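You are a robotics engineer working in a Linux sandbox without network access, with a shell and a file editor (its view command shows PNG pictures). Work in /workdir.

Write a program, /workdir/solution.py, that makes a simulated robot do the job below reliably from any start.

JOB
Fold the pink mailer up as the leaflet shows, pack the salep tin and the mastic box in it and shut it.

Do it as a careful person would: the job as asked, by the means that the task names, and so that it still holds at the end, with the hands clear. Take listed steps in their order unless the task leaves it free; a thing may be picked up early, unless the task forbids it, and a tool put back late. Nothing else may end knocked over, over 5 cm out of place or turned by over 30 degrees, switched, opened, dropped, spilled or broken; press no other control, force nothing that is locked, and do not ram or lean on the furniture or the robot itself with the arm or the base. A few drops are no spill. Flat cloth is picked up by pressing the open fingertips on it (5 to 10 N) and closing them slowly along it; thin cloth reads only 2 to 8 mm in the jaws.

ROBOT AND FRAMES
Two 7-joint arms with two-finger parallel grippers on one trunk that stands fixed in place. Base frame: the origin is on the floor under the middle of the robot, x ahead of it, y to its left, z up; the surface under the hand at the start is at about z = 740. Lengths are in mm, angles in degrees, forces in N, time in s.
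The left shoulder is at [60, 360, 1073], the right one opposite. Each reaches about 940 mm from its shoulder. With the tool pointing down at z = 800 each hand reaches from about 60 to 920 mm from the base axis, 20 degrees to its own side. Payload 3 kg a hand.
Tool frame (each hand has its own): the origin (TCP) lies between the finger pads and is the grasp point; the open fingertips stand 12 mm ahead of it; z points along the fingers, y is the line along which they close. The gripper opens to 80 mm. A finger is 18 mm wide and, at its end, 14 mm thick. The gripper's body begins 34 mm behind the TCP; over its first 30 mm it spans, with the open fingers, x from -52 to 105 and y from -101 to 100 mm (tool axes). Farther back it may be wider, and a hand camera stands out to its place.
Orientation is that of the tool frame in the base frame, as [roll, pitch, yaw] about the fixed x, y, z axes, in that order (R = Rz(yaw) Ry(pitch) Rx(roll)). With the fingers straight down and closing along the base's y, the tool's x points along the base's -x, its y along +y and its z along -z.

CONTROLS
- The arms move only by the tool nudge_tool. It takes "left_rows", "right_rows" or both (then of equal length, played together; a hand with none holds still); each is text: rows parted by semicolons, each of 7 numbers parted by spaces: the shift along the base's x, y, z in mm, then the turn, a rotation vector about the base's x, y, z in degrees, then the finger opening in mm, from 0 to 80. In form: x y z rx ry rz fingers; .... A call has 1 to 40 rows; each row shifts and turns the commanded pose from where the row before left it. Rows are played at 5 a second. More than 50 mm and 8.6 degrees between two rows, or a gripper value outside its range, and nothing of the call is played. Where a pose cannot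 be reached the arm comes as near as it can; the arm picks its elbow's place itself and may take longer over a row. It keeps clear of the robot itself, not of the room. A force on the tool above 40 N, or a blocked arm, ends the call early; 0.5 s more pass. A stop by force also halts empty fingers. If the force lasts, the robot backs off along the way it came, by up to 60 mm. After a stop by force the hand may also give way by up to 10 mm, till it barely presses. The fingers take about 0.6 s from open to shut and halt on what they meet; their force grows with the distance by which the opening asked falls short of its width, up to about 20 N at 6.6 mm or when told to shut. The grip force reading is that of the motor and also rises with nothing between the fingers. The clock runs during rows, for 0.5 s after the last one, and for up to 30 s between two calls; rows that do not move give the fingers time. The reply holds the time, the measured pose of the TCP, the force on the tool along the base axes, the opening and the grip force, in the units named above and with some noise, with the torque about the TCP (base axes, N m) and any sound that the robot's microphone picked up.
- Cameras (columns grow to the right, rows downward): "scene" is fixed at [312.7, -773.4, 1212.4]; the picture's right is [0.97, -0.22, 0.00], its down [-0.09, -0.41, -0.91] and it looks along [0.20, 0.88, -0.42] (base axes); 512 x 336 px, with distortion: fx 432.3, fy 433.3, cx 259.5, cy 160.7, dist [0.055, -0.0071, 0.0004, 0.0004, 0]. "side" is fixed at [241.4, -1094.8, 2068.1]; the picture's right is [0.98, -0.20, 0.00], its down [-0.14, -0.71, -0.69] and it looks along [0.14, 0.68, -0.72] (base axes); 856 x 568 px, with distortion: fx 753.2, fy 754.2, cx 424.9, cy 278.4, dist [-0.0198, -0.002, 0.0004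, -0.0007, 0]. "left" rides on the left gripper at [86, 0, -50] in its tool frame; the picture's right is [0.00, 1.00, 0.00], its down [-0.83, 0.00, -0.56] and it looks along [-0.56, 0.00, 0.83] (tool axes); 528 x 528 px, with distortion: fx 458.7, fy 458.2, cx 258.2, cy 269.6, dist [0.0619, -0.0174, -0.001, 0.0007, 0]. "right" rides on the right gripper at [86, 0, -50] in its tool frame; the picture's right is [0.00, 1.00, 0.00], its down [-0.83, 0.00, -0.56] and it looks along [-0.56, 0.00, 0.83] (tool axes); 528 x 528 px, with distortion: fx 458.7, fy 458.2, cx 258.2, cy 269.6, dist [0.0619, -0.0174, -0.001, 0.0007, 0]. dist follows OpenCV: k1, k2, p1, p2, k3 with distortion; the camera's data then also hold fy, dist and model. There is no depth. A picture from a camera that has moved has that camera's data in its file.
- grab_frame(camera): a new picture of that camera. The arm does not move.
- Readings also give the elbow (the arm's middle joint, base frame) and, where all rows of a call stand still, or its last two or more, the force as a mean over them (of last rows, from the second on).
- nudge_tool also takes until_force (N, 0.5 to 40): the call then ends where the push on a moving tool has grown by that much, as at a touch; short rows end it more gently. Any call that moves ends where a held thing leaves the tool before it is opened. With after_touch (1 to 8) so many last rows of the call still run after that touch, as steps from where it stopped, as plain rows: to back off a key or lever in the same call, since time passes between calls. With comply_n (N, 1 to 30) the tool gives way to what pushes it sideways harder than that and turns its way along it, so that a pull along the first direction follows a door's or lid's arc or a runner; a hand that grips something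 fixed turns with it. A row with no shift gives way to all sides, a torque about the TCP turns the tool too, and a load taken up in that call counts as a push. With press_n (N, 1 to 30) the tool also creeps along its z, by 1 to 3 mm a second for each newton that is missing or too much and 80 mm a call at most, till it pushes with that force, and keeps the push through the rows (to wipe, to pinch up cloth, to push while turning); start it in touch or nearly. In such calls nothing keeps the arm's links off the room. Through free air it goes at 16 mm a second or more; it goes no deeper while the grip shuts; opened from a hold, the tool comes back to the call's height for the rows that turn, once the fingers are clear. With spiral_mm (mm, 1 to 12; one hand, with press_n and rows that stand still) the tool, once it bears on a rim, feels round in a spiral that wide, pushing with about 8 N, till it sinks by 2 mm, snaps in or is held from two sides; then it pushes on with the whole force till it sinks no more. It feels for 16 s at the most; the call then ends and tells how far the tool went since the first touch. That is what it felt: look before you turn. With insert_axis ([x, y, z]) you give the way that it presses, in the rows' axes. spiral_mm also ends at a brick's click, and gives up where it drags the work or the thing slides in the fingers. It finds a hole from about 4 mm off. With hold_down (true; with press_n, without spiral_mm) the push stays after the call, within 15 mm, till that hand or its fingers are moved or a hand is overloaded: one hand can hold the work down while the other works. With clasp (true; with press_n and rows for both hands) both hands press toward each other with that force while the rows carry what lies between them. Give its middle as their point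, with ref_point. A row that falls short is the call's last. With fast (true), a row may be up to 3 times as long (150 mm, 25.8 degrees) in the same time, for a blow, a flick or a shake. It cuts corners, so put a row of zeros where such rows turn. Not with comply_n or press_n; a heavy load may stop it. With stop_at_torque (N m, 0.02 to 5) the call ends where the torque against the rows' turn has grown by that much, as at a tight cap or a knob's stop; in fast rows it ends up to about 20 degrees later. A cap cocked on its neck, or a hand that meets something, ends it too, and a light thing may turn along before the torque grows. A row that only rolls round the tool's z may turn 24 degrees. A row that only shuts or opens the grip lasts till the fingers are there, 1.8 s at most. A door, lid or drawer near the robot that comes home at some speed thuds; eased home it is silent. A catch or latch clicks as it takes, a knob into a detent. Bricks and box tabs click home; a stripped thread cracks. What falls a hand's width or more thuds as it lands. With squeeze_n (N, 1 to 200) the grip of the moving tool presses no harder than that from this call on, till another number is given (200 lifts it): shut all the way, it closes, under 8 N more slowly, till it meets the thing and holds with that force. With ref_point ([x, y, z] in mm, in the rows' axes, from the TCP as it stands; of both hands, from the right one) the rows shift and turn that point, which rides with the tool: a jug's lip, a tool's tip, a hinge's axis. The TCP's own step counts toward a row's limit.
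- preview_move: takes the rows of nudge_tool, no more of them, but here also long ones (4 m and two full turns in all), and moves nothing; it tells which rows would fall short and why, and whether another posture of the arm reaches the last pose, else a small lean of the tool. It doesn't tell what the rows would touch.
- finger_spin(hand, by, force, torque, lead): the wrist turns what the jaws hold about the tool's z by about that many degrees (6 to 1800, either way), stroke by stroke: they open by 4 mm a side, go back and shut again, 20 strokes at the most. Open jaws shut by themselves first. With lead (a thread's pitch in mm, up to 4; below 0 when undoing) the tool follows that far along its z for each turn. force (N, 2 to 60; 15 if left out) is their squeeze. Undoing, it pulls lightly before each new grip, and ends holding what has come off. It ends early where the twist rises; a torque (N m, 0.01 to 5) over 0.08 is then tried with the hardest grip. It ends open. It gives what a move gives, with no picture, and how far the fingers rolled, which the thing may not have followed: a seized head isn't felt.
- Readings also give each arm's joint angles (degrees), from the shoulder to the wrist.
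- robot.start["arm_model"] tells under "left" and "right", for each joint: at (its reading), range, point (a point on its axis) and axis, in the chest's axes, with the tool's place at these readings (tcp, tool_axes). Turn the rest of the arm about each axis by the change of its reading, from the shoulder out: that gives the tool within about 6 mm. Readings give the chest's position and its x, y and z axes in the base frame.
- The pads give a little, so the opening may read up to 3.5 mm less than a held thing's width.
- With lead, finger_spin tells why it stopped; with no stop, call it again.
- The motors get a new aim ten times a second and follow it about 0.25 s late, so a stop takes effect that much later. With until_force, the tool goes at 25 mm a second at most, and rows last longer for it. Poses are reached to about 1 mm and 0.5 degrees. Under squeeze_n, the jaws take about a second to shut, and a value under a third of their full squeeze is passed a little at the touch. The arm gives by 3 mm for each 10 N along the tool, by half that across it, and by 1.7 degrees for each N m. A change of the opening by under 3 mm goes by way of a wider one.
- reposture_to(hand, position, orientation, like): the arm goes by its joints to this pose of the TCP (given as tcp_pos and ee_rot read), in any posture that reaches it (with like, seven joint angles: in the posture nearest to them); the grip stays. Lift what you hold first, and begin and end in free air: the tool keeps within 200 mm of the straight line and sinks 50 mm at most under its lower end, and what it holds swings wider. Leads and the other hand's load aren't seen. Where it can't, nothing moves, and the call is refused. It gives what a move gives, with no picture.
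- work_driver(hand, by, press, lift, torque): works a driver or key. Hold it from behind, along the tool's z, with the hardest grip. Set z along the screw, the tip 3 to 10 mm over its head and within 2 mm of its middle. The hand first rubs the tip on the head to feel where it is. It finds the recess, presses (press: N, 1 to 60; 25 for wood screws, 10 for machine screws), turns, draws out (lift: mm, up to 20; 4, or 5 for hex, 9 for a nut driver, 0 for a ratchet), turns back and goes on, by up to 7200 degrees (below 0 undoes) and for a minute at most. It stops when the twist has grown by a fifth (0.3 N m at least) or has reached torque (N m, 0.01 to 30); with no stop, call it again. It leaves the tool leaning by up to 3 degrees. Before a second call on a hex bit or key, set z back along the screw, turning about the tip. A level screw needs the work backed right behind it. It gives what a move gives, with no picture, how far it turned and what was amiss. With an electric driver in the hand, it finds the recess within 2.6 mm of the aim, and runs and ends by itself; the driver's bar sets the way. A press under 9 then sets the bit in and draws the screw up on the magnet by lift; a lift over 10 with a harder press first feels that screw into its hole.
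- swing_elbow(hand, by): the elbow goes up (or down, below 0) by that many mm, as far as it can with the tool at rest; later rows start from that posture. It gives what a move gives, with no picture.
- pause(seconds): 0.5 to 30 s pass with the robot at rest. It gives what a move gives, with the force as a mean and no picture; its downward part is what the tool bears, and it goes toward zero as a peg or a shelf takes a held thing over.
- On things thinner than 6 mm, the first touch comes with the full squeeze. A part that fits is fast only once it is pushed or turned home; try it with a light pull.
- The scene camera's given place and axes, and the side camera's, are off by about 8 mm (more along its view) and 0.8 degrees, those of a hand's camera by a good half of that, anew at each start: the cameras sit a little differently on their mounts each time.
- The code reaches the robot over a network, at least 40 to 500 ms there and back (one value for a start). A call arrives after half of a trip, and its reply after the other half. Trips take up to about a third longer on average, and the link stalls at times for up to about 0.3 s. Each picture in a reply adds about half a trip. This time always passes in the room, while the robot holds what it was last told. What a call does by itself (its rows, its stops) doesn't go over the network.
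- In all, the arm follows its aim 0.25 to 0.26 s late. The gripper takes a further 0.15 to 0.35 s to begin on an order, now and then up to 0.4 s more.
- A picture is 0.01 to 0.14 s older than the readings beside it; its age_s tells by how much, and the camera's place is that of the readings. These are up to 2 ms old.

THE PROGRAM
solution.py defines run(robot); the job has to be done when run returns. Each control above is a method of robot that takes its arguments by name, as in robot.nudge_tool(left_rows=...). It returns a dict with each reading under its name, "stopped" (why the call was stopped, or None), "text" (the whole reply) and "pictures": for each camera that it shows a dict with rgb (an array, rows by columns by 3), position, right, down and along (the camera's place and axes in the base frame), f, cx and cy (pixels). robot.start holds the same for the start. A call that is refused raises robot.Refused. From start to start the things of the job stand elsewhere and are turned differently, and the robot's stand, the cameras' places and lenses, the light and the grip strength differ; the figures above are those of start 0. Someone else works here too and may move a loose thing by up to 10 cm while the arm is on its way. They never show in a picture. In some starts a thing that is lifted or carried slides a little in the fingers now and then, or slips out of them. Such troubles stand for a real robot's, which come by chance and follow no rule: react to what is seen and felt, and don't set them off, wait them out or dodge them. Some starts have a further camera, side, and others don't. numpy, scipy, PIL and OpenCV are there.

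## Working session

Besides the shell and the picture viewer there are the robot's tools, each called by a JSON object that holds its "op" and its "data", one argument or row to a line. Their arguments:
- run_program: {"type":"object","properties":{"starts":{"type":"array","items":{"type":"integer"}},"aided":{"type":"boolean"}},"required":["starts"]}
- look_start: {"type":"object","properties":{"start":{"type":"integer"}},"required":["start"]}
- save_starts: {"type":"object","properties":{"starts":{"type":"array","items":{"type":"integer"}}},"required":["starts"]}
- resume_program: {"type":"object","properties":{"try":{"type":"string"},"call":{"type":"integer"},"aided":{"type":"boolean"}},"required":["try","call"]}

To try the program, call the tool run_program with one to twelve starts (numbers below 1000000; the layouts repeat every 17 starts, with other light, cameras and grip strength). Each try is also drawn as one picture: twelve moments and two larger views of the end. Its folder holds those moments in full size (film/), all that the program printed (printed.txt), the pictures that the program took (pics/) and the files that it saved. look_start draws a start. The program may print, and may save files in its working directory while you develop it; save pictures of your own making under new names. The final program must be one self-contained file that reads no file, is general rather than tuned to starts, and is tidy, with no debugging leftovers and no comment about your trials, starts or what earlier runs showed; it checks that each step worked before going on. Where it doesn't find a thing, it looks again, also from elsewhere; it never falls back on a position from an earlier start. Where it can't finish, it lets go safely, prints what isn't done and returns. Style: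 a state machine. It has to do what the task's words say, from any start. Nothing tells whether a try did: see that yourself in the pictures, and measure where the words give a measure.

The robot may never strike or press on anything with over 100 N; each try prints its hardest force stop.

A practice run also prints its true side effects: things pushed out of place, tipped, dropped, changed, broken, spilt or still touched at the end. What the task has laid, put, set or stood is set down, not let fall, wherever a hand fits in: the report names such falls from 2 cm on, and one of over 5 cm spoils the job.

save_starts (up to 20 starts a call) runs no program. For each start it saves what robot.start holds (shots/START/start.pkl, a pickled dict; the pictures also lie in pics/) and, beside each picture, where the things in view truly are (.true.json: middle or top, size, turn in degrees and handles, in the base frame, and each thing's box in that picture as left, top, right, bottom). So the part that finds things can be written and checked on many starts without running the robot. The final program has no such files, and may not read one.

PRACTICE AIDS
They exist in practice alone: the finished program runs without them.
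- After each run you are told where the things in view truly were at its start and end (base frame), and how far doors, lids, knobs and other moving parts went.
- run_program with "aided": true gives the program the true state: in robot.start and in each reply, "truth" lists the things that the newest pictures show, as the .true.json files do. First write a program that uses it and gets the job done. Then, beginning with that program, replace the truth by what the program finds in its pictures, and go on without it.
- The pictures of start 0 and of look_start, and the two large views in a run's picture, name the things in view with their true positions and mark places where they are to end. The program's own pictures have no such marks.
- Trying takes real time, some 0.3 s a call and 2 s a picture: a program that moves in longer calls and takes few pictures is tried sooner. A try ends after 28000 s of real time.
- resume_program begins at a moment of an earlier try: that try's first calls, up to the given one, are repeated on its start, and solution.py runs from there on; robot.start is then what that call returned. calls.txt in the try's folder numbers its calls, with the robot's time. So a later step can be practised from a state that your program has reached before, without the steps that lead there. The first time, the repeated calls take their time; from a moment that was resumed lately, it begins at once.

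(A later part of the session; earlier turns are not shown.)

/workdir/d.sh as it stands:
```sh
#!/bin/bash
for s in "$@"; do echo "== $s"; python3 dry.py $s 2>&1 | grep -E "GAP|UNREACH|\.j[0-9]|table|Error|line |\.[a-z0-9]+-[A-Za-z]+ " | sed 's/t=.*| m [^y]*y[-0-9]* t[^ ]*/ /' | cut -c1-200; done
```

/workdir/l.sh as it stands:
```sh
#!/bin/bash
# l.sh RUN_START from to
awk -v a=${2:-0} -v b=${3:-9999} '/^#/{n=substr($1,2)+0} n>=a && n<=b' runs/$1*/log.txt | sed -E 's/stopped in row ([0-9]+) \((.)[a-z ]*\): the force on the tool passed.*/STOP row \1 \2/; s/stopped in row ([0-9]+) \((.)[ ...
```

```bash
cd /workdir && W=170 ./l.sh 041_start15 | head -120
```

```text
1 park L[62.3 -245.8 46.7] f[-0.3 -0.1 0.9] g80.0 R[59.4 407.6 230.1] f[-0.8 -0.0 -0.2] g79 | m 599 77 y180 
2 park L[62.0 -244.9 16.4] f[1.3 -0.1 -0.2] g80 | m 599 77 y180 
3 park L[62.0 -244.9 16.5] f[-0.3 -0.1 0.5] g55 | m 599 77 y180 
4 park L[0.3 -303.5 17.1] f[-1.0 0.2 -0.6] g55 | m 599 77 y180 
5 park L[0.4 -303.5 17.2] f[0.4 0.3 0.1] g79 | m 599 77 y180 
6 park L[-0.9 -303.0 137.5] f[0.6 0.1 -0.7] g79 | m 599 77 y180 
7 park L[58.7 -252.1 229.7] f[-0.7 0.4 -0.1] g79.5 R[8.1 315.0 46.4] f[0.5 0.6 0.6] g79 | m 599 77 y180 
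8 park R[8.2 315.3 16.2] f[0.4 -0.1 -0.3] g79 | m 599 77 y180 
9 park R[8.1 315.6 16.5] f[-0.6 -1.3 0.7] g48 | m 599 77 y180 
10 park R[-1.0 457.9 17.3] f[0.3 0.1 -0.6] g48 | m 599 77 y180 
11 park R[-1.0 457.9 17.3] f[-0.6 0.1 -0.2] g80 | m 599 77 y180 
12 park R[-0.1 459.1 136.7] f[0.4 -0.1 -1.0] g80 | m 599 77 y180 
13 lift L[-30.6 -132.3 122.7] f[-0.4 0.1 1.0] g0 | m 599 77 y180 
14 lift R[23.1 11.0 123.0] f[0.6 0.3 0.1] g80 | m 599 77 y180 
15 lift L[-30.0 -133.0 38.2] f[0.4 -0.1 -0.2] g0.1 R[26.8 8.1 38.3] f[-0.0 0.9 1.3] g80 | m 599 77 y180 
16 touch L[-30.0 -133.1 12.5] f[-0.5 -0.5 0.9] g0 | m 599 77 y180 
17 touch L[-30.0 -133.1 12.5] f[0.3 -0.5 2.9] g0 | m 599 77 y180 
18 hold R[26.8 7.0 19.3] f[2.7 1.2 9.5] g80 | m 599 77 y180 
19 bear R[26.7 7.0 18.9] f[1.7 3.1 16.1] g80 | m 599 77 y180 
20 bear R[26.7 6.9 18.9] f[2.0 3.4 15.7] g80 | m 599 77 y180 
21 bear R[26.6 6.9 18.8] f[1.2 4.3 17.8] g80 | m 599 77 y180 
22 pry L[-29.8 -129.1 12.4] f[0.5 -2.9 2.7] g0 | m 599 77 y180 
23 bear L[-29.5 -127.4 12.5] f[0.3 -3.0 2.3] g0 | m 599 77 y180 
24 bear L[-29.6 -127.1 12.5] f[-1.9 -5.5 0.6] g0 | m 599 77 y180 
25 bear L[-28.7 -126.7 12.6] f[-2.7 -7.2 -0.2] g0 | m 599 77 y179 
26 bear L[-28.5 -127.4 12.4] f[-0.8 -4.9 0.3] g0 | m 599 76 y179 
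27 bear L[-29.4 -127.1 12.5] f[-2.5 -8.0 1.3] g0 | m 599 75 y179 
28 bear L[-28.3 -126.8 12.7] f[-2.7 -7.0 1.4] g0 | m 599 75 y178 
29 bear L[-29.0 -127.5 12.5] f[-0.4 -6.1 0.6] g0 | m 599 74 y178 
error 4.5 load 2.4
30 lift L[-26.9 -95.4 54.9] f[-0.4 0.3 0.0] g0 | m 599 74 y178 
31 lift L[-23.8 -136.2 64.6] f[0.2 0.2 -0.2] g0 | m 599 74 y178 
32 lift R[26.7 4.1 41.8] f[0.5 0.2 0.3] g80 | m 599 74 y178 
FAILED front
```

```bash
cd /workdir && cat dev/core.py dev/dbg.py dev/job.py dev/x1.py
```

```text
import time
from dataclasses import dataclass, replace

import cv2
import numpy as np
from scipy.spatial.transform import Rotation

TABLE = 740.0
LEFT, RIGHT = -1, 1
NAME = {LEFT: 'left', RIGHT: 'right'}
UPRIGHT = Rotation.from_euler('x', 180, degrees=True)
DOWN = [0, 0, -1]


def vec(*v):
    return np.array(v, float)


def sin(a):
    return np.sin(np.radians(a))


def cos(a):
    return np.cos(np.radians(a))


def wrap(a, middle=0.0):
    return (a - middle + 180) % 360 - 180 + middle


def attitude(az, lean, tilt):
    """The camera's side faces az; the fingers point towards it by lean and to its left by tilt."""
    return Rotation.from_euler('ZYX', [az, -lean, tilt], degrees=True) * UPRIGHT


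@dataclass(frozen=True)
class Pose:
    p: np.ndarray
    az: float
    lean: float = 0.0
    tilt: float = 0.0
    grip: float = None

    @property
    def R(self):
        return attitude(self.az, self.lean, self.tilt)

    def moved(self, d):
        return replace(self, p=self.p + d)

    def up(self, dz):
        return self.moved(vec(0, 0, dz))

    def opened(self, grip):
        return replace(self, grip=grip)

    def flipped(self):
        """The same places for the fingers, with the camera on the other side."""
        return replace(self, az=self.az + 180, lean=-self.lean, tilt=-self.tilt)


@dataclass(frozen=True)
class Frame:
    """A place on the table. In the mailer's, x runs along the long side and y towards the lid."""
    x: float
    y: float
    yaw: float

    def along(self, x, y, z=0.0):
        return vec(x * cos(self.yaw) - y * sin(self.yaw), x * sin(self.yaw) + y * cos(self.yaw), z)

    def point(self, x, y, z=0.0):
        return vec(self.x, self.y, TABLE) + self.along(x, y, z)

    def local(self, p):
        return Frame(0, 0, -self.yaw).along(*(p - vec(self.x, self.y, TABLE)))

    def pose(self, side, at, az, lean=0.0, tilt=0.0, grip=None, ref=(0, 0, 0), flip=False):
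        """The pose that brings the tool's point ref to at; written for the right, mirrored for the left."""
        pose = Pose(self.point(side * at[0], at[1], at[2]), self.yaw + (az if side == RIGHT else 180 - az),
                    lean, side * tilt, grip)
        pose = pose.moved(-pose.R.apply(vec(ref[0], side * ref[1], ref[2])))
        return pose.flipped() if flip else pose


class Hands:
    """Turns ways through poses into rows and keeps track of the commanded poses."""

    def __init__(self, robot):
        self.robot = robot
        self.reply = robot.start
        self.aim = {}
        for side in NAME:
            self.aim[side] = self.measured(side).opened(float(np.clip(round(self.opening(side)), 0, 80)))

    def read(self, side, what):
        return np.array(self.reply[f'{NAME[side]}_{what}'], float)

    def opening(self, side):
        return float(self.read(side, 'opening'))

    def measured(self, side):
        turn = Rotation.from_euler('xyz', self.read(side, 'ee_rot'), degrees=True) * UPRIGHT.inv()
        az, pitch, tilt = turn.as_euler('ZYX', degrees=True)
        return Pose(self.read(side, 'tcp_pos'), wrap(az, -120 * side), -pitch, tilt)

    def rows(self, side, way, step, turn):
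        here, rows = self.aim[side], []
        for goal in way:
            goal = replace(goal, az=wrap(goal.az, -120 * side), grip=here.grip if goal.grip is None else goal.grip)
            shift = goal.p - here.p
            angles = vec(here.az, here.lean, here.tilt)
            swing = vec(goal.az, goal.lean, goal.tilt) - angles
            n = int(max(1, np.ceil(np.linalg.norm(shift) / step - 1e-6), np.ceil(np.abs(swing).sum() / turn - 1e-6)))
            for i in range(n):
                before, after = attitude(*angles + swing * i / n), attitude(*angles + swing * (i + 1) / n)
                rows.append([*shift / n, *(after * before.inv()).as_rotvec(degrees=True), goal.grip])
            here = goal
        return rows, here

    def move(self, ways, step=45.0, turn=8.0, wait=0, **options):
        """Plays a way (a list of poses) for each hand named. True if nothing stopped it."""
        plans = {side: self.rows(side, way, step, turn) for side, way in ways.items()}
        n = max(len(rows) for rows, _ in plans.values()) + wait
        for rows, end in plans.values():
            rows += [[0] * 6 + [end.grip]] * (n - len(rows))
        for i in range(0, n, 40):
            text = {f'{NAME[side]}_rows': ';'.join(' '.join(f'{v:.3f}' for v in row) for row in rows[i:i + 40])
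                    for side, (rows, _) in plans.items()}
            self.reply = self.robot.nudge_tool(**text, **options)
            if self.reply['stopped']:
                break
        for side, (_, end) in plans.items():
            if self.reply['stopped']:
                end = self.measured(side).opened(end.grip)
            elif 'press_n' in options:
                axis = vec(*options['insert_axis']) if 'insert_axis' in options else self.aim[LEFT].p - self.aim[RIGHT].p
                axis = axis / np.linalg.norm(axis)
                end = end.moved(axis * (axis @ (self.measured(side).p - end.p)))
            self.aim[side] = end
        return not self.reply['stopped']

    def sync(self):
        for side in NAME:
            self.aim[side] = self.measured(side).opened(self.aim[side].grip)

    def press(self, sides, force, axis=DOWN, rows=5, **options):
        return self.move({side: [self.aim[side]] for side in sides}, wait=rows - 1, press_n=force,
                         insert_axis=list(map(float, axis)), **options)


# ---- development only
import inspect
fm = lambda v: '['+' '.join('%.1f' % x for x in v)+']'
SHORT = {'front wall':'F','back wall':'B','lid':'LID','tuck flap':'T','left front ear':'lfe','right front ear':'rfe','left back ear':'lbe','right back ear':'rbe',
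 'left outer wall':'lo','left wall top':'lt','left inner wall':'li','right outer wall':'ro','right wall top':'rt','right inner wall':'ri','left lid wing':'lw','right lid wing':'rw'}
class Spy:
    def __init__(s, robot):
        s.robot = robot; s.start = robot.start; s.Refused = robot.Refused; s.n = 0; s.tr = {}; s.take(robot.start); s.tag = ''; s.fake = type(robot).__name__ == 'Fake'
    def log(s, *a):
        if type(s.robot).__name__ == 'Fake': print(*a)
        else:
            with open('log.txt', 'a') as f: print(*a, file=f)
    def take(s, r):
        s.fresh = set()
        for t in r.get('truth', []): s.tr[t['name']] = t; s.fresh.add(t['name'])
    def frame(s):
        m = s.tr['pink mailer']; yaw = m['yaw']
        ax = [t['axis'] for n, t in s.tr.items() if n in s.fresh and n.endswith(('front wall', 'back wall', 'outer wall'))]
        if ax: yaw += np.mean([0]+[(np.degrees(np.arctan2(a[1], a[0]))-yaw+45) % 90-45 for a in ax])
        return Frame(m['centre'][0], m['centre'][1], yaw)
    def expect(s, G=None, **angles):
        if type(s.robot).__name__ == "Fake": s.robot.expect(G, angles); s.take(s.robot.reply())
    def angle(s, k):
        return [s.tr.get('pink mailer '+n, {'now': 72})['now'] for n, v in SHORT.items() if v == k][0]
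    def ang(s):
        m = s.tr.get('pink mailer')
        if not m: return ''
        return ' '.join('%s=%.0f' % (v, s.tr['pink mailer '+k]['now']) for k, v in SHORT.items() if 'pink mailer '+k in s.fresh and abs(s.tr['pink mailer '+k]['now']) >= 1) + \
          ' | m %d %d %d y%d t%s' % (*m.get('centre'), m.get('yaw'), m.get('tilt'))
    def __getattr__(s, name):
        def call(**kw):
            r = getattr(s.robot, name)(**kw); s.n += 1; s.take(r); out = []
            fr = [f for f in inspect.stack(0)[1:] if f.function not in ('move', 'go', 'press', 'call', 'both', '<lambda>')][0]
            F = s.frame() if 'pink mailer' in s.tr else Frame(0, 0, 0)
            for h in ('left', 'right'):
                if h+'_rows' in kw or kw.get('hand') == h:
                    out.append('%s%s f%s g%.1f' % (h[0].upper(), fm(F.local(np.array(r[h+'_tcp_pos']))), fm(Frame(0,0,-F.yaw).along(*r[h+'_force'])), r[h+'_opening']))
            snd = [l[:170] for l in r['text'].split('\n') if not l.startswith(('left_', 'right_', 'chest', 'clock', 'stops so far')) and "joints allow" not in l] if name != 'grab_frame' else [kw['camera']]
            s.log('#%d %s:%d%s t=%.0f %s | %s %s' % (s.n, fr.function, fr.lineno, s.tag, r.get('clock', 0), ' '.join(out), s.ang(), ' / '.join(snd))); s.tag = ''
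            if 'left_joint angles' in r and type(s.robot).__name__ != 'Fake':
                with open('q.txt', 'a') as f: print(s.n, *[v for h in ('left', 'right') for v in (*r[h+'_joint angles'], r[h+'_opening'])], file=f)
            return r
        return call
INNER, OUTER = (-9, 0, 12.4), (9, 0, 12.4)
HALF_Y, HALF_X, WALL, BACK, LID, TUCK, STRIP = 56.6, 88.3, 57.6, 57.8, 109.8, 51.3, 120.2
KEY = {LEFT: 'l', RIGHT: 'r'}

class Failed(Exception): pass

def rim(crease, radius, angle, y=0, face=1.5):
    """A point of a flap's underside."""
    return (crease + radius*cos(angle) + face*sin(angle), y, 1.5 + radius*sin(angle) - face*cos(angle))

def between(a, b, k):
    return Frame(a.x+(b.x-a.x)*k, a.y+(b.y-a.y)*k, a.yaw+wrap(b.yaw-a.yaw)*k)

class Job:
    def __init__(s, robot, lead=None):
        s.spy = Spy(robot); s.H = Hands(s.spy); M = s.spy.frame()
        s.cx = float(np.clip(M.x, 530, 600)); s.lead = lead or (RIGHT if cos(M.yaw) < 0 else LEFT)
    def locate(s):
        s.M = s.spy.frame(); s.G = Frame(s.M.x, s.M.y, s.M.yaw+90*s.lead)
    def rest(s, side): return Pose(vec(540, -330*side, TABLE+230), -90*side, grip=None)
    def go(s, ways, **kw):
        if not s.H.move(ways, **kw): raise Failed('stopped')
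    def park(s):
        H = s.H
        for name in ('salep tin', 'mastic box'):
            t = s.spy.tr[name]; x, y, _ = t['centre']; side = LEFT if y > 0 else RIGHT
            if np.hypot(x-s.cx, y) > 370: continue
            az = min((t['yaw'], t['yaw']+180), key=lambda a: abs(wrap(a+90*side)))
            a = Pose(vec(x, y, TABLE+17), az, grip=80); b = Pose(vec(s.cx, -380*side, TABLE+17.5), 0 if abs(wrap(az)) < 90 else 180, grip=0)
            H.move({side: [a.up(150), a.up(30)], -side: [s.rest(-side)]}); H.move({side: [a]}, step=10)
            H.move({side: [a.opened(0)]}, wait=3)
            H.move({side: [a.opened(0).up(50), b.up(50), b.up(8), b]}, step=30, wait=1)
            H.move({side: [b.opened(80)]}, wait=2); H.move({side: [b.opened(80).up(120)]})
    def bear(s, side, push, tries=9):
        H = s.H
        for i in range(tries):
            miss = push + H.read(side, 'force')
            if np.linalg.norm(miss) < 1.5+.05*np.linalg.norm(push) or s.spy.fake: return True
            d = miss*.35
            s.go({side: [H.aim[side].moved(d*min(1, 4/np.linalg.norm(d)))]}, step=1.5, wait=3)
        return False
    def hold(s, side, pose, force, sideways=vec(0, 0, 0)):
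        s.go({side: [pose.up(17), pose.up(10), pose.up(6), pose.up(4), pose.up(2)]}, step=8, wait=3)
        return s.bear(side, vec(0, 0, -force)+sideways)
    def touch(s, side, pose):
        H = s.H
        s.go({side: [pose.up(13), pose.up(6), pose.up(3), pose.up(1), pose.up(-.5)]}, step=12, wait=3)
        for i in range(6):
            if H.read(side, 'force')[2] > 1.5 or s.spy.fake: break
            s.go({side: [H.aim[side].up(-1)]}, wait=3)
    def drag(s, step=3.0, force=5):
        H = s.H; goal = Frame(s.cx, 50*s.lead, 90+90*s.lead)
        for i in range(3):
            s.locate(); M = s.M
            if abs(wrap(goal.yaw-M.yaw)) < 10 and abs(goal.x-M.x) < 25 and abs(goal.y-M.y) < 40: return
            spot = max(((x, y) for x in (-112, 112) for y in (-55, 55)), key=lambda p: min(F.along(*p)[1] for F in (M, goal)))
            def at(k, side):
                F = between(M, goal, k); d = -side*F.along(*spot)
                return Pose(F.point(0, 0, 15.4)+d, np.degrees(np.arctan2(d[1], d[0])), grip=0)
            s.go({h: [at(0, h).up(120)] for h in NAME}); H.sync()
            s.go({h: [at(0, h).up(15), at(0, h).up(6), at(0, h).up(2)] for h in NAME}, step=25, wait=2)
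            H.press(NAME, force, rows=6)
            length = max(sum(np.linalg.norm(at(k+.1, h).p-at(k, h).p) for k in np.arange(0, 1.1, .1)) for h in NAME)
            ks = np.linspace(0, 1.12, int(length/step)+2)[1:]
            s.go({h: [replace(at(k, h), p=vec(*at(k, h).p[:2], H.aim[h].p[2])) for k in ks] for h in NAME}, press_n=force, insert_axis=DOWN)
            s.spy.expect(goal)
            s.go({h: [H.aim[h].up(4), H.aim[h].up(25), H.aim[h].up(110)] for h in NAME}); H.sync()
    def pry(s, side, P, radius, force, inward):
        """The finger stands on the table beside an edge: presses against it. Gives where it is and the spring's way."""
        H = s.H
        s.go({side: [H.aim[side].moved(inward*4.5)]}, step=2, wait=3)
        s.bear(side, inward*force + vec(0, 0, -.5), 7)
        if -H.read(side, 'force') @ inward < force*.6 and not s.spy.fake: raise Failed('no edge')
        error = (H.measured(side).p - P(0, radius).p) @ inward; load = (H.aim[side].p - H.measured(side).p) @ inward
        s.spy.log('error %.1f load %.1f' % (error, load))
        return inward*(min(error, 0) + max(error-1, 0)), load
    def lift(s, side, crease, radius, back, force=8.5):
        H = s.H; G = s.G; inward = G.along(-side, 0, 0)
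        P = lambda t, r: G.pose(side, rim(crease, r, t, 30), 90, 0, -1, grip=0, ref=(0, -14, 12.4))
        hold = G.pose(-side, (back-crease, 22, 0), 0, -27, 3, grip=80, ref=(9, -47, 12.4)); at = P(0, radius+5)
        s.go({side: [at.up(110)]}); s.go({-side: [hold.up(110)]}); H.sync()
        s.go({side: [at.up(25)], -side: [hold.up(25)]}, wait=1)
        s.touch(side, at); s.hold(-side, hold, 18, -3.5*inward)
        e, load = s.pry(side, P, radius, force, inward)
        s.go({side: [P(t, radius-load).moved(e) for t in np.arange(4, 41, 4)]+[P(t, radius-np.interp(t, (40, 60), (load, 10))).moved(e) for t in np.arange(44, 61, 4)]}, wait=1)
        s.go({side: [P(50, radius-6), P(40, radius+2), P(40, radius+22)]}, step=15)
        s.go({-side: [hold.up(4), hold.up(30)]}, step=15)
    def over(s, side, crease, radius, back, start, end, dwell):
        H = s.H; G = s.G; inward = G.along(-side, 0, 0)
        P = lambda t, r, lean=-25: G.pose(side, rim(crease, r, t), 0, lean, grip=30, ref=INNER)
        hold = G.pose(-side, (back-crease, 0, 0), 0, -25, grip=70, ref=OUTER); a = P(start, radius-8).moved(-20*inward)
        s.go({side: [a.up(40).moved(-15*inward)], -side: [hold.up(25)]})
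        s.go({side: [a]}, wait=1); s.hold(-side, hold, 16, -2*inward)
        s.go({side: [P(t, radius-10) for t in np.linspace(start, end, 20)]}, step=8, wait=2)
        if dwell: s.spy.pause(seconds=dwell)
        s.go({side: [P(t, radius-10, -20) for t in np.linspace(end, end/2-5, 5)[1:]]+[P(end/2-5, radius-10, -20).moved(vec(0, 0, 50)-20*inward)]}, step=18)
        s.go({-side: [hold.up(4), hold.up(30), hold.up(100)]})
    def front(s):
        s.locate(); s.lift(-s.lead, HALF_Y, WALL, 68); s.spy.expect(F=25)
        if s.spy.angle('F') < 15: raise Failed('front')
        s.locate(); s.over(-s.lead, HALF_Y, WALL, 125, 20, 148, 30); s.spy.expect(F=84)
    def back(s):
        H = s.H; t = s.lead; cr = HALF_Y+BACK+LID
        s.locate(); s.lift(t, cr, TUCK, 80); s.spy.expect(T=25)
        s.locate(); s.over(t, cr, TUCK, 95, 21, 120, 0); s.spy.expect(T=62)
        s.go({-t: [s.rest(-t)]})
        s.locate(); M = s.M
        def grip(M, b, tau, g=0):
            p = vec(HALF_Y, 1.5) + (BACK+LID)*vec(cos(b), sin(b)) + (TUCK-3.6)*vec(cos(tau), sin(tau))
            return Frame(M.x, M.y, M.yaw+90*t).pose(t, (p[0], 28, p[1]), 90, 0, 90-tau, grip=g, flip=True)
        a = grip(M, 0, 66, 40)
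        s.go({t: [a.moved(a.R.apply([0, 0, -45]))]}); s.go({t: [a]}, step=15, wait=1); s.go({t: [a.opened(0)]}, wait=3)
        if H.opening(t) < 1.5 and not s.spy.fake: raise Failed('tuck')
        goal = Frame(float(np.clip(s.cx-80, 490, 520)), -60*t, 270)
        s.go({t: [grip(between(M, goal, k), 0, 66+26*min(1, 3*k)).up(5) for k in np.linspace(0, 1, 18)]+[grip(goal, 0, 92)]}, step=25, wait=1); s.spy.expect(goal, T=92)
        s.M = goal; s.hold_strip(-t)
        tau = lambda b: np.interp(b, (0, 80, 148), (92, 92, 122))
        s.go({t: [grip(goal, b, tau(b)) for b in np.linspace(0, 153, 28)[1:]]}, step=20, wait=1); s.spy.expect(B=145, T=-25)
        s.spy.pause(seconds=30)
        s.go({t: [grip(goal, b, tau(b)-8) for b in np.linspace(153, 86, 8)[1:]]}, step=25, wait=1); s.spy.expect(B=83, T=0, LID=4)
        s.go({t: [H.aim[t].opened(50)]}, wait=2)
        s.go({t: [H.aim[t].up(40), H.aim[t].up(40).moved(vec(0, -200*t, 0)), s.rest(t)]})
    def hold_strip(s, side):
        strip = s.M.pose(side, (188, 0, 0), 0, -20, grip=70, ref=OUTER)
        s.go({side: [strip.up(100), strip.up(25)]}, wait=1); s.hold(side, strip, 16)
    def ears(s, side, end=128):
        H = s.H; s.locate(); M = s.M; k = 'lr'[side > 0]
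        def back(a):
            g = np.interp(a, (40, 90), (76, 36)); r = np.interp(a, (85, 105), (35, 45))
            return M.pose(side, (85+r*cos(a)+1.5*sin(a), 60-r*sin(a)+1.5*cos(a), 31), -min(a, 90), np.interp(a, (10, 60), (-28, -13)), 0, grip=g, ref=(-9, -g/2, 12.4))
        a = back(0).moved(M.along(0, 8, 0))
        s.go({side: [a.moved(M.along(side*70, 0, 80)), a.moved(M.along(side*45, 0, 0)), a]}, step=30)
        for t0, t1 in ((0, 60), (60, end)):
            s.go({side: [back(t) for t in np.linspace(t0, t1, 9)[1:]]}, wait=1); s.spy.expect(**{k+'be': t1})
        s.spy.pause(seconds=4)
        s.go({side: [back(t) for t in np.linspace(end, 62, 6)[1:]]+[back(62).up(45)]}); s.spy.expect(**{k+'be': 70})
        def front(a, r=40):
            return M.pose(side, (85+r*cos(a)+1.5*sin(a), -60+r*sin(a)-1.5*cos(a)+np.interp(a, (88, 105), (0, 12)), 25), -90, -10, 0, grip=0, ref=(-9, 14, 12.4))
        a = front(0).moved(M.along(0, -10, 0))
        s.go({side: [a.up(50), a]}, step=30)
        s.go({side: [front(t) for t in np.linspace(0, end, 14)]}, wait=1); s.spy.expect(**{k+'fe': end})
        s.spy.pause(seconds=4)
        s.go({side: [front(t) for t in np.linspace(end, 55, 6)[1:]]+[front(55).up(45)]}); s.spy.expect(**{k+'fe': 70})
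    def side(s, side):
        H = s.H; s.locate(); M = s.M; k = 'lr'[side > 0]; R = 120.2; inward = M.along(-side, 0, 0)
        P = lambda at, tilt, lean=0, g=0, depth=0: M.pose(side, at, -90, lean, tilt, grip=g, ref=(0, g/2+14, 12.4-depth))
        a = P(rim(HALF_X, R+5, 0), 1)
        s.go({side: [a.up(60), a.up(25)]}, wait=1)
        s.touch(side, a); e, load = s.pry(side, lambda t, r: P(rim(HALF_X, r, t), 1), R, 5, inward)
        for t0, t1 in ((0, 10), (10, 22), (22, 36)):
            s.go({side: [P(rim(HALF_X, R-load-t/20, t), np.interp(t, (6, 25), (1, -15))).moved(e) for t in np.linspace(t0, t1, 6)[1:]]}, wait=1)
        s.spy.expect(**{k+'o': 12})
        s.go({side: [P(rim(HALF_X, R+12, 36), -15), P(rim(HALF_X, R+14, 12), -15, depth=14)]}, step=15, wait=2)
        arc = lambda t: P(rim(HALF_X, R-2, t), np.interp(t, (12, 30, 65), (-15, -25, -25)), np.interp(t, (30, 60), (0, -12)), 0, 14).moved(e)
        for t0, t1 in ((12, 35), (35, 65)):
            s.go({side: [arc(t) for t in np.linspace(t0, t1, 9)]}, step=8, wait=1); s.spy.expect(**{k+'o': t1})
        s.go({side: [P(rim(HALF_X, R-16, t), -15, -12, 40) for t in np.linspace(70, 92, 6)]}, step=8, wait=1); s.spy.expect(**{k+'o': 90})
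        def over(f, rho, g, tilt=-12, corner=14):
            top = vec(HALF_X, 59.6) + 6.7*vec(-sin(f/2), cos(f/2)); p = top + rho*vec(-sin(f), cos(f)) + 1.5*vec(cos(f), sin(f))
            return M.pose(side, (p[0], 0, p[1]), -90, -12, tilt, grip=g, ref=(0, g/2+corner, 12.4))
        for f0, f1 in ((0, 45), (45, 80)):
            s.go({side: [over(f, 42, 66) for f in np.linspace(f0, f1, 6)[1:]]}, step=8, wait=1); s.spy.expect(**{k+'t': f1/2, k+'i': f1/2})
        for f0, f1 in ((80, 110), (110, 140), (140, 175)):
            s.go({side: [over(f, np.interp(f, (80, 150), (30, 32)), np.interp(f, (90, 115, 140, 175), (66, 48, 35, 13)), np.interp(f, (110, 170), (-12, 0)), 0) for f in np.linspace(f0, f1, 6)[1:]]}, step=8, wait=1); s.spy.expect(**{k+'t': f1/2, k+'i': f1/2})
        s.go({side: [M.pose(side, (85, 0, 27), -90, -12, 0, grip=0, ref=(0, 0, 12.4))]}, wait=4); s.spy.expect(**{k+'t': 90, k+'i': 90})
def run(robot):
    J = Job(robot); H = J.H
    try:
        J.park(); J.drag(); J.front(); J.back(); t = J.lead; J.ears(t); J.side(t)
        J.spy.grab_frame(camera='scene'); J.spy.grab_frame(camera=NAME[t])
        H.move({t: [H.aim[t].opened(30)]}, wait=3); H.move({t: [H.aim[t].up(80)]}, wait=5)
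        J.spy.grab_frame(camera='scene'); J.spy.grab_frame(camera=NAME[t])
    except Failed as e: J.spy.log('FAILED', e)
```

```bash
cd /workdir && cat dev/j2.py && W=170 ./l.sh 041_start9 | tail -32 && cat l.sh m.py dd.sh && ls runs
```

```text
INNER, OUTER = (-9, 0, 12.4), (9, 0, 12.4)
HALF_Y, HALF_X, WALL, BACK, LID, TUCK = 56.6, 88.3, 57.6, 57.8, 109.8, 51.3
EDGES = {(422,156):240,(657,-51):380,(635,32):450,(558,-9):305,(564,6):300,(547,-9):354,(534,-22):293,(586,116):293,(636,-12):390,(505,-98):300,(575,128):293,(477,75):307,(462,-149):248,(570,213):280,(600,-2):430,(599,77):353,(585,81):396}

def rim(crease, radius, angle, y=0, face=1.5):
    """A point of a flap's underside."""
    return (crease + radius*cos(angle) + face*sin(angle), y, 1.5 + radius*sin(angle) - face*cos(angle))

class Job:
    def __init__(s, robot):
        s.spy = Spy(robot); s.H = Hands(s.spy)
        M = s.spy.frame(); s.edge = 353 if robot.start["clock"] > 1 else EDGES[min(EDGES, key=lambda k: np.hypot(k[0]-M.x, k[1]-M.y))]
        s.cx = float(np.clip(M.x, 530, 600))
    def locate(s):
        s.M = s.spy.frame(); s.G = Frame(s.M.x, s.M.y, s.M.yaw+90)
    def rest(s, side): return Pose(vec(480, -330*side, TABLE+200), -60*side, grip=None)
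    def park(s):
        H = s.H
        for name in ('salep tin', 'mastic box'):
            t = s.spy.tr[name]; x, y, _ = t['centre']; side = LEFT if y > 0 else RIGHT
            if np.hypot(x-s.cx, y) > 370: continue
            az = min((t['yaw'], t['yaw']+180), key=lambda a: abs(wrap(a+90*side)))
            a = Pose(vec(x, y, TABLE+17), az, grip=80); b = Pose(vec(s.cx, -350*side, TABLE+17.5), 0 if abs(wrap(az)) < 90 else 180, grip=0)
            H.move({side: [a.up(150), a.up(30)], -side: [s.rest(-side)]}); H.move({side: [a]}, step=10)
            H.move({side: [a.opened(0)]}, wait=3)
            H.move({side: [a.opened(0).up(50), b.up(50), b.up(8), b]}, step=30, wait=1)
            H.move({side: [b.opened(80)]}, wait=2); H.move({side: [b.opened(80).up(120)]})
    def bear(s, side, push, tries=9):
        H = s.H
        for i in range(tries):
            miss = push + H.read(side, 'force')
            if np.linalg.norm(miss) < 1.5+.05*np.linalg.norm(push) or s.spy.fake: return True
            d = miss*.35
            if not H.move({side: [H.aim[side].moved(d*min(1, 4/np.linalg.norm(d)))]}, step=1.5, wait=3): return False
        return False
    def hold(s, side, pose, force, sideways=vec(0, 0, 0)):
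        H = s.H
        H.move({side: [pose.up(17), pose.up(10), pose.up(6), pose.up(4), pose.up(2)]}, step=8, wait=3)
        return s.bear(side, vec(0, 0, -force)+sideways)
    def back_pose(s, G, side, crease, r, t, y):
        return G.pose(side, rim(crease, r, t, y), 90, 0, -1, grip=0, ref=(0, -14, 12.4), flip=s.flip)
    def pinch_pose(s, G, side, crease, r, t, y, grip=0):
        return G.pose(side, rim(crease, r, t, y, 0), 90, 0, 90-t, grip=grip, flip=s.flip)
    def touch(s, side, pose):
        H = s.H
        H.move({side: [pose.up(13), pose.up(6), pose.up(3), pose.up(1), pose.up(-.5)]}, step=12, wait=3)
        for i in range(6):
            if H.read(side, 'force')[2] > 1.5 or s.spy.fake: break
            H.move({side: [H.aim[side].up(-1)]}, wait=3)
        return H.measured(side).p[2] - pose.p[2]
    def lift(s, G, side, crease, radius, y, hold, force=9, end=72):
        H = s.H; P = lambda t, r: s.back_pose(G, side, crease, r, t, y); inward = G.along(-side, 0, 0)
        dz = s.touch(side, P(0, radius+5)); s.hold(-side, hold, 18, -2*inward)
        H.move({side: [H.aim[side].moved(inward*5)]}, step=2, wait=3)
        s.bear(side, inward*force + vec(0, 0, -.5), 6)
        if -H.read(side, 'force') @ inward < 5 and not s.spy.fake: raise SystemExit
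        error = (H.measured(side).p - P(0, radius).p) @ inward; load = (H.aim[side].p - H.measured(side).p) @ inward
        s.spy.log('dz %.1f error %.1f load %.1f' % (dz, error, load))
        error = min(error, 0) + max(error-1, 0)
        H.move({side: [P(t, radius-load).moved(inward*error) for t in np.arange(4, 41, 4)]})
        pad = lambda t, r, depth, tilt, g: G.pose(side, rim(crease, r, t, y), 90, 0, tilt, grip=g, ref=(0, g/2, 12.4-depth), flip=s.flip).moved(inward*error)
        H.move({side: [P(38, radius+8).moved(inward*error), P(42, radius+14).moved(inward*error), pad(12, radius+10, -28, 8, 50)]}, step=15, wait=2)
        H.move({side: [pad(12, radius+8, -5, 8, 50), pad(12, radius+6, 8.5, 8, 50)]}, step=8, wait=1)
        at = lambda t, a, b: np.interp(t, (20, end), (a, b))
        H.move({side: [pad(12, radius, 8.5, 8, 50)]+[pad(t, radius-at(t, 4, 1), 8.5, at(t, 8, 90-end), at(t, 50, 10)) for t in np.linspace(12, end, 16)]}, step=6, wait=1)
        H.move({side: [pad(end, radius, 16, 90-end, 10)]}, step=4)
        H.move({side: [s.pinch_pose(G, side, crease, radius-3.6, end, y).moved(inward*error)]}, wait=3)
        return error
    def front_up(s):
        H = s.H; s.locate(); s.flip = False; M = s.M; bearing = np.degrees(np.arctan2(M.y, M.x))
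        w = LEFT if cos(M.yaw-bearing) < 0 else RIGHT
        G = Frame(M.x, M.y, M.yaw-90*w); u = np.clip(-w*wrap(G.yaw-bearing+90)/90, -1, 1); y = 35*np.sign(u)+10*u
        at = s.back_pose(G, w, HALF_Y, WALL+5, 0, y)
        hold = G.pose(-w, (28, -22*np.sign(u)-39*u, 0), -65*u, -28, grip=70, ref=OUTER)
        H.move({w: [at.up(150)], -w: [hold.up(150)]}); H.sync()
        H.move({w: [at.up(25)], -w: [hold.up(25)]}, wait=1)
        s.lift(G, w, HALF_Y, WALL, y, hold)
        s.spy.expect(F=72)
        if s.spy.angle('F') < 30: raise SystemExit
        H.move({-w: [hold.up(35), hold.up(200).moved(vec(0, 100*w, 0)), s.rest(-w)]})
        s.locate(); M = s.M; G = Frame(M.x, M.y, M.yaw-90*w)
        goal = Frame(s.cx, 50, 180); turn = wrap(goal.yaw - M.yaw, -60)
        pin = lambda k, g=0: s.pinch_pose(Frame(M.x+(goal.x-M.x)*min(1, 2*k), M.y+(goal.y-M.y)*k, G.yaw+turn*k), w, HALF_Y, 54, 72, y, g)
        H.move({w: [pin(k).up(7) for k in np.linspace(0, 1, 16)]+[pin(1).up(.5)]}, step=25, wait=1)
        s.spy.expect(goal, F=36)
        H.move({w: [pin(1, 70).moved(Frame(0, 0, G.yaw+turn).along(0, 0, 0))]}, wait=2)
        H.move({w: [pin(1, 70).up(90), s.rest(w)]})
    def front_over(s, angle=148):
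        H = s.H; s.locate(); G = s.G
        P = lambda t, r, lean: G.pose(LEFT, rim(HALF_Y, r, t), 0, lean, grip=30, ref=INNER)
        hold = G.pose(RIGHT, (68, 0, 0), 0, -25, grip=70, ref=OUTER); a = P(22, 50, -25).moved(G.along(-20, 0, 0))
        H.move({LEFT: [a.up(70)], RIGHT: [hold.up(100)]}); H.sync()
        H.move({LEFT: [a], RIGHT: [hold.up(25)]}, wait=1); s.hold(RIGHT, hold, 16)
        H.move({LEFT: [P(t, 48, -25) for t in np.linspace(25, angle, 20)]}, step=8, wait=2); s.spy.pause(seconds=30)
        H.move({LEFT: [P(t, 47, -20) for t in (130, 110, 90, 70)]+[P(70, 47, -20).moved(G.along(-20, 0, 50))]}, step=18)
        s.spy.expect(F=87)
        H.move({RIGHT: [hold.up(25), hold.up(100).moved(G.along(100, 0, 0))]})
    def tuck(s):
        H = s.H; s.locate(); G = s.G; cr = HALF_Y+BACK+LID; s.flip = True
        at = s.back_pose(G, RIGHT, cr, TUCK+5, 0, 28)
        hold = G.pose(LEFT, (-140, -28, 0), 0, -28, grip=70, ref=OUTER)
        H.move({RIGHT: [at.up(100)], LEFT: [H.aim[LEFT].up(40), hold.up(100)]}); H.sync()
        H.move({RIGHT: [at.up(25)], LEFT: [hold.up(25)]}, wait=1)
        e = s.lift(G, RIGHT, cr, TUCK, 28, hold)
        s.spy.expect(T=72)
        s.locate(); G = s.G; M = s.M
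        H.move({LEFT: [hold.up(30), hold.up(80), s.rest(LEFT)]})
        def grip(M, b, tau, g=0, slack=0):
            p = vec(HALF_Y, 1.5) + (BACK+LID-slack)*vec(cos(b), sin(b)) + (TUCK-3.6)*vec(cos(tau), sin(tau))
            return Frame(M.x, M.y, M.yaw+90).pose(RIGHT, (p[0], 28, p[1]), 90, 0, 90-tau, grip=g, flip=True)
        goal = Frame(float(np.clip(s.edge+100, 520, 550)), -60, 270)
        strip = goal.pose(LEFT, (188, 0, 0), 0, -20, grip=70, ref=OUTER)
        mid = lambda k: Frame(M.x+(goal.x-M.x)*k, M.y+(goal.y-M.y)*k, M.yaw+wrap(goal.yaw-M.yaw)*k)
        H.move({RIGHT: [grip(mid(k), 0, 72+20*min(1, 3*k)).up(5) for k in np.linspace(0, 1, 18)]+[grip(goal, 0, 92)]}, step=25, wait=1); s.spy.expect(goal, T=92)
        H.move({LEFT: [strip.up(100), strip.up(25)]}, wait=1); s.hold(LEFT, strip, 16)
        tau = lambda b: np.interp(b, (0, 80, 148), (92, 92, 122))
        for a, b in ((0, 20), (20, 45), (45, 80), (80, 115), (115, 148)):
            H.move({RIGHT: [grip(goal, t, tau(t)) for t in np.linspace(a, b, 6)[1:]]}, step=20, wait=1); s.spy.expect(B=b, T=tau(b)-b)
        s.spy.pause(seconds=30)
        H.move({RIGHT: [grip(goal, t, tau(t)-8) for t in np.linspace(148, 86, 8)[1:]]}, step=25, wait=1); s.spy.expect(B=85, T=-5)
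        H.move({RIGHT: [H.aim[RIGHT].opened(50)]}, wait=2)
        H.move({RIGHT: [H.aim[RIGHT].up(40), H.aim[RIGHT].up(40).moved(vec(0, -200, 0)), s.rest(RIGHT)]})
2 park L[-387.2 148.4 17.6] f[-0.5 0.6 -0.2] g80 | m 505 -98 y-55 
3 park L[-387.0 148.4 17.4] f[-0.7 -0.3 0.8] g55 | m 505 -98 y-55 
4 park L[-378.2 294.4 18.3] f[-0.1 -0.2 -1.1] g55 | m 505 -98 y-55 
5 park L[-378.1 294.2 18.3] f[-0.3 -0.2 -0.1] g80 | m 505 -98 y-55 
6 park L[-378.5 294.1 137.3] f[0.2 0.5 0.0] g80 | m 505 -98 y-55 
7 drag L[-111.9 56.2 135.5] f[-0.2 -0.3 0.5] g0.0 R[110.3 -55.1 135.8] f[0.4 -1.0 1.0] g0 | m 505 -98 y-55 
8 drag L[-112.2 54.7 17.6] f[0.6 -0.5 0.7] g0.0 R[113.4 -55.0 17.2] f[-0.1 -0.5 -0.3] g0 | m 505 -98 y-55 
9 drag L[-111.9 54.5 15.2] f[-1.9 -0.8 5.4] g0.0 R[113.2 -54.9 15.2] f[-0.1 -1.4 6.5] g0 | m 505 -98 y-55 
10 drag L[-117.9 51.3 15.3] f[2.8 0.0 3.3] g0.0 R[120.0 -29.6 15.3] f[-0.9 -1.2 6.0] g0 | m 518 -74 y-24 
11 drag L[-121.8 48.1 15.2] f[-1.0 2.7 7.1] g0.0 R[121.1 -15.4 15.3] f[-1.3 -1.3 4.0] g0 | m 532 -61 y-5 
12 drag L[-122.3 48.0 123.0] f[0.7 0.1 0.4] g0.0 R[121.1 -15.6 124.9] f[1.1 0.3 0.7] g0 | m 532 -61 y-5 
13 lift R[29.8 -132.5 121.6] f[0.0 -0.4 -0.2] g0 | m 532 -61 y-5 
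14 lift L[-24.3 7.6 124.3] f[-0.2 0.1 0.0] g79 | m 532 -61 y-5 
15 lift L[-26.5 8.6 36.0] f[-0.2 1.0 -0.3] g79.9 R[30.3 -133.8 37.8] f[-0.2 -0.4 0.3] g0 | m 532 -61 y-5 
16 touch R[29.9 -133.2 12.5] f[0.1 -0.1 1.2] g0 | m 532 -61 y-5 
17 touch R[29.9 -133.3 12.5] f[0.0 -0.2 2.8] g0 | m 532 -61 y-5 
18 hold L[-25.8 7.9 19.2] f[-0.5 1.0 10.9] g79 | m 532 -61 y-5 
19 bear L[-25.6 7.7 18.8] f[-2.3 3.7 14.6] g80 | m 532 -61 y-5 
20 bear L[-25.6 7.7 18.7] f[-0.7 3.3 17.6] g79 | m 532 -61 y-5 
21 pry R[29.2 -130.2 12.7] f[-0.2 -2.4 3.0] g0 | m 532 -61 y-5 
22 bear R[29.1 -127.8 12.6] f[-0.2 -3.5 4.0] g0 | m 532 -61 y-5 
23 bear R[29.2 -127.6 13.3] f[3.0 -5.6 -0.3] g0 | m 532 -61 y-5 
24 bear R[28.7 -127.2 12.6] f[1.3 -5.8 0.0] g0 | m 532 -61 y-5 
25 bear R[29.2 -126.7 12.5] f[-0.7 -7.2 2.2] g0 | m 532 -61 y-5 
26 bear R[28.5 -126.9 12.8] f[2.1 -6.9 0.0] g0 | m 532 -60 y-4 
27 bear R[28.9 -126.6 12.6] f[0.6 -6.6 0.8] g0 | m 532 -60 y-4 
28 bear R[29.2 -126.7 12.7] f[1.0 -6.3 -0.3] g0 | m 532 -60 y-4 
error 2.9 load 4.2
29 lift R[25.5 -97.0 54.6] f[-0.2 -0.3 0.4] g0 | F=5 | m 533 -59 y-3 
30 lift R[23.7 -136.1 64.6] f[0.3 0.1 -0.4] g0 | F=5 | m 533 -59 y-3 
31 lift L[-26.7 6.9 42.2] f[-0.4 0.4 -0.4] g79 | F=5 | m 532 -59 y-3 
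FAILED front
#!/bin/bash
# l.sh RUN_START from to
awk -v a=${2:-0} -v b=${3:-9999} '/^#/{n=substr($1,2)+0} n>=a && n<=b' runs/$1*/log.txt | sed -E 's/stopped in row ([0-9]+) \((.)[a-z ]*\): the force on the tool passed.*/STOP row \1 \2/; s/stopped in row ([0-9]+) \((.)[a-z ]*\): the force on the tool changed.*/touch \1/; s/ +/ /g; s/#([0-9]+) ([a-z_]+):[0-9]+ t=[0-9]+/\1 \2/; s/\| \|/|/; s/ 74[12] y/ y/; s/ t0 / /; s/\.[0-9] ?\|/ |/' | cut -c1-${W:-190}
import sys,glob
from PIL import Image
# montage: m.py rundir [cols] [size] [first] [last]
d=sys.argv[1]; cols=int(sys.argv[2]) if len(sys.argv)>2 else 3; sz=int(sys.argv[3]) if len(sys.argv)>3 else 500
fs=[f for f in sorted(glob.glob(glob.glob('runs/'+d+'*')[0]+'/pics/*.png')) if not f.split('/')[-1].startswith('000_')]
a=int(sys.argv[4]) if len(sys.argv)>4 else 0; b=int(sys.argv[5]) if len(sys.argv)>5 else len(fs)
fs=fs[a:b]; print([f.split('/')[-1] for f in fs])
ims=[Image.open(f).convert('RGB') for f in fs]
ims=[i.resize((sz,int(sz*i.size[1]/i.size[0])),Image.LANCZOS) for i in ims]
h=max(i.size[1] for i in ims)
W=Image.new('RGB',(sz*cols,h*((len(ims)+cols-1)//cols)))
for k,i in enumerate(ims): W.paste(i,((k%cols)*sz,(k//cols)*h))
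W.save('pics/m.png')
#!/bin/bash
# dd.sh STARTS: compact dry run
export OMP_NUM_THREADS=1 OPENBLAS_NUM_THREADS=1
printf "%s\n" "$@" | xargs -P2 -I{} sh -c './d.sh {} > /tmp/d{}.txt'
for s in "$@"; do cat /tmp/d$s.txt | grep -v -E " [lr].cam-table 1[0-9]@[0-9]*$" | sed -E 's/:[0-9]+ +/ /; s/@[0-9]+//g' | awk '{k=$0; sub(/^#[0-9]+ /,"",k); if(k!=p) printf "%s | ", $0; p=k} END{print ""}' | cut -c1-${W:-420}; done
002_start0
003_start16
004_start16
005_start16
006_start16
007_start16
008_start16
009_start16
010_start16
011_start16
012_start16
013_start2
014_start2
015_start2
016_start2
017_start2
018_start2
019_start2
020_start2
021_start2
022_start5
023_start5
024_start12
024_start16
025_start15
025_start2
025_start32
026_start13
026_start15
026_start2
026_start8
027_start2
028_start0
028_start12
028_start8
029_start12
029_start8
030_start12
030_start6
030_start7
031_start15
032_start0
032_start12
032_start14
032_start6
033_start12
033_start14
033_start6
034_start15
035_start12
035_start14
035_start15
036_start14
037_start12
037_start2
038_start14
038_start15
039_start15
040_start12
040_start13
040_start9
041_start15
041_start9
```

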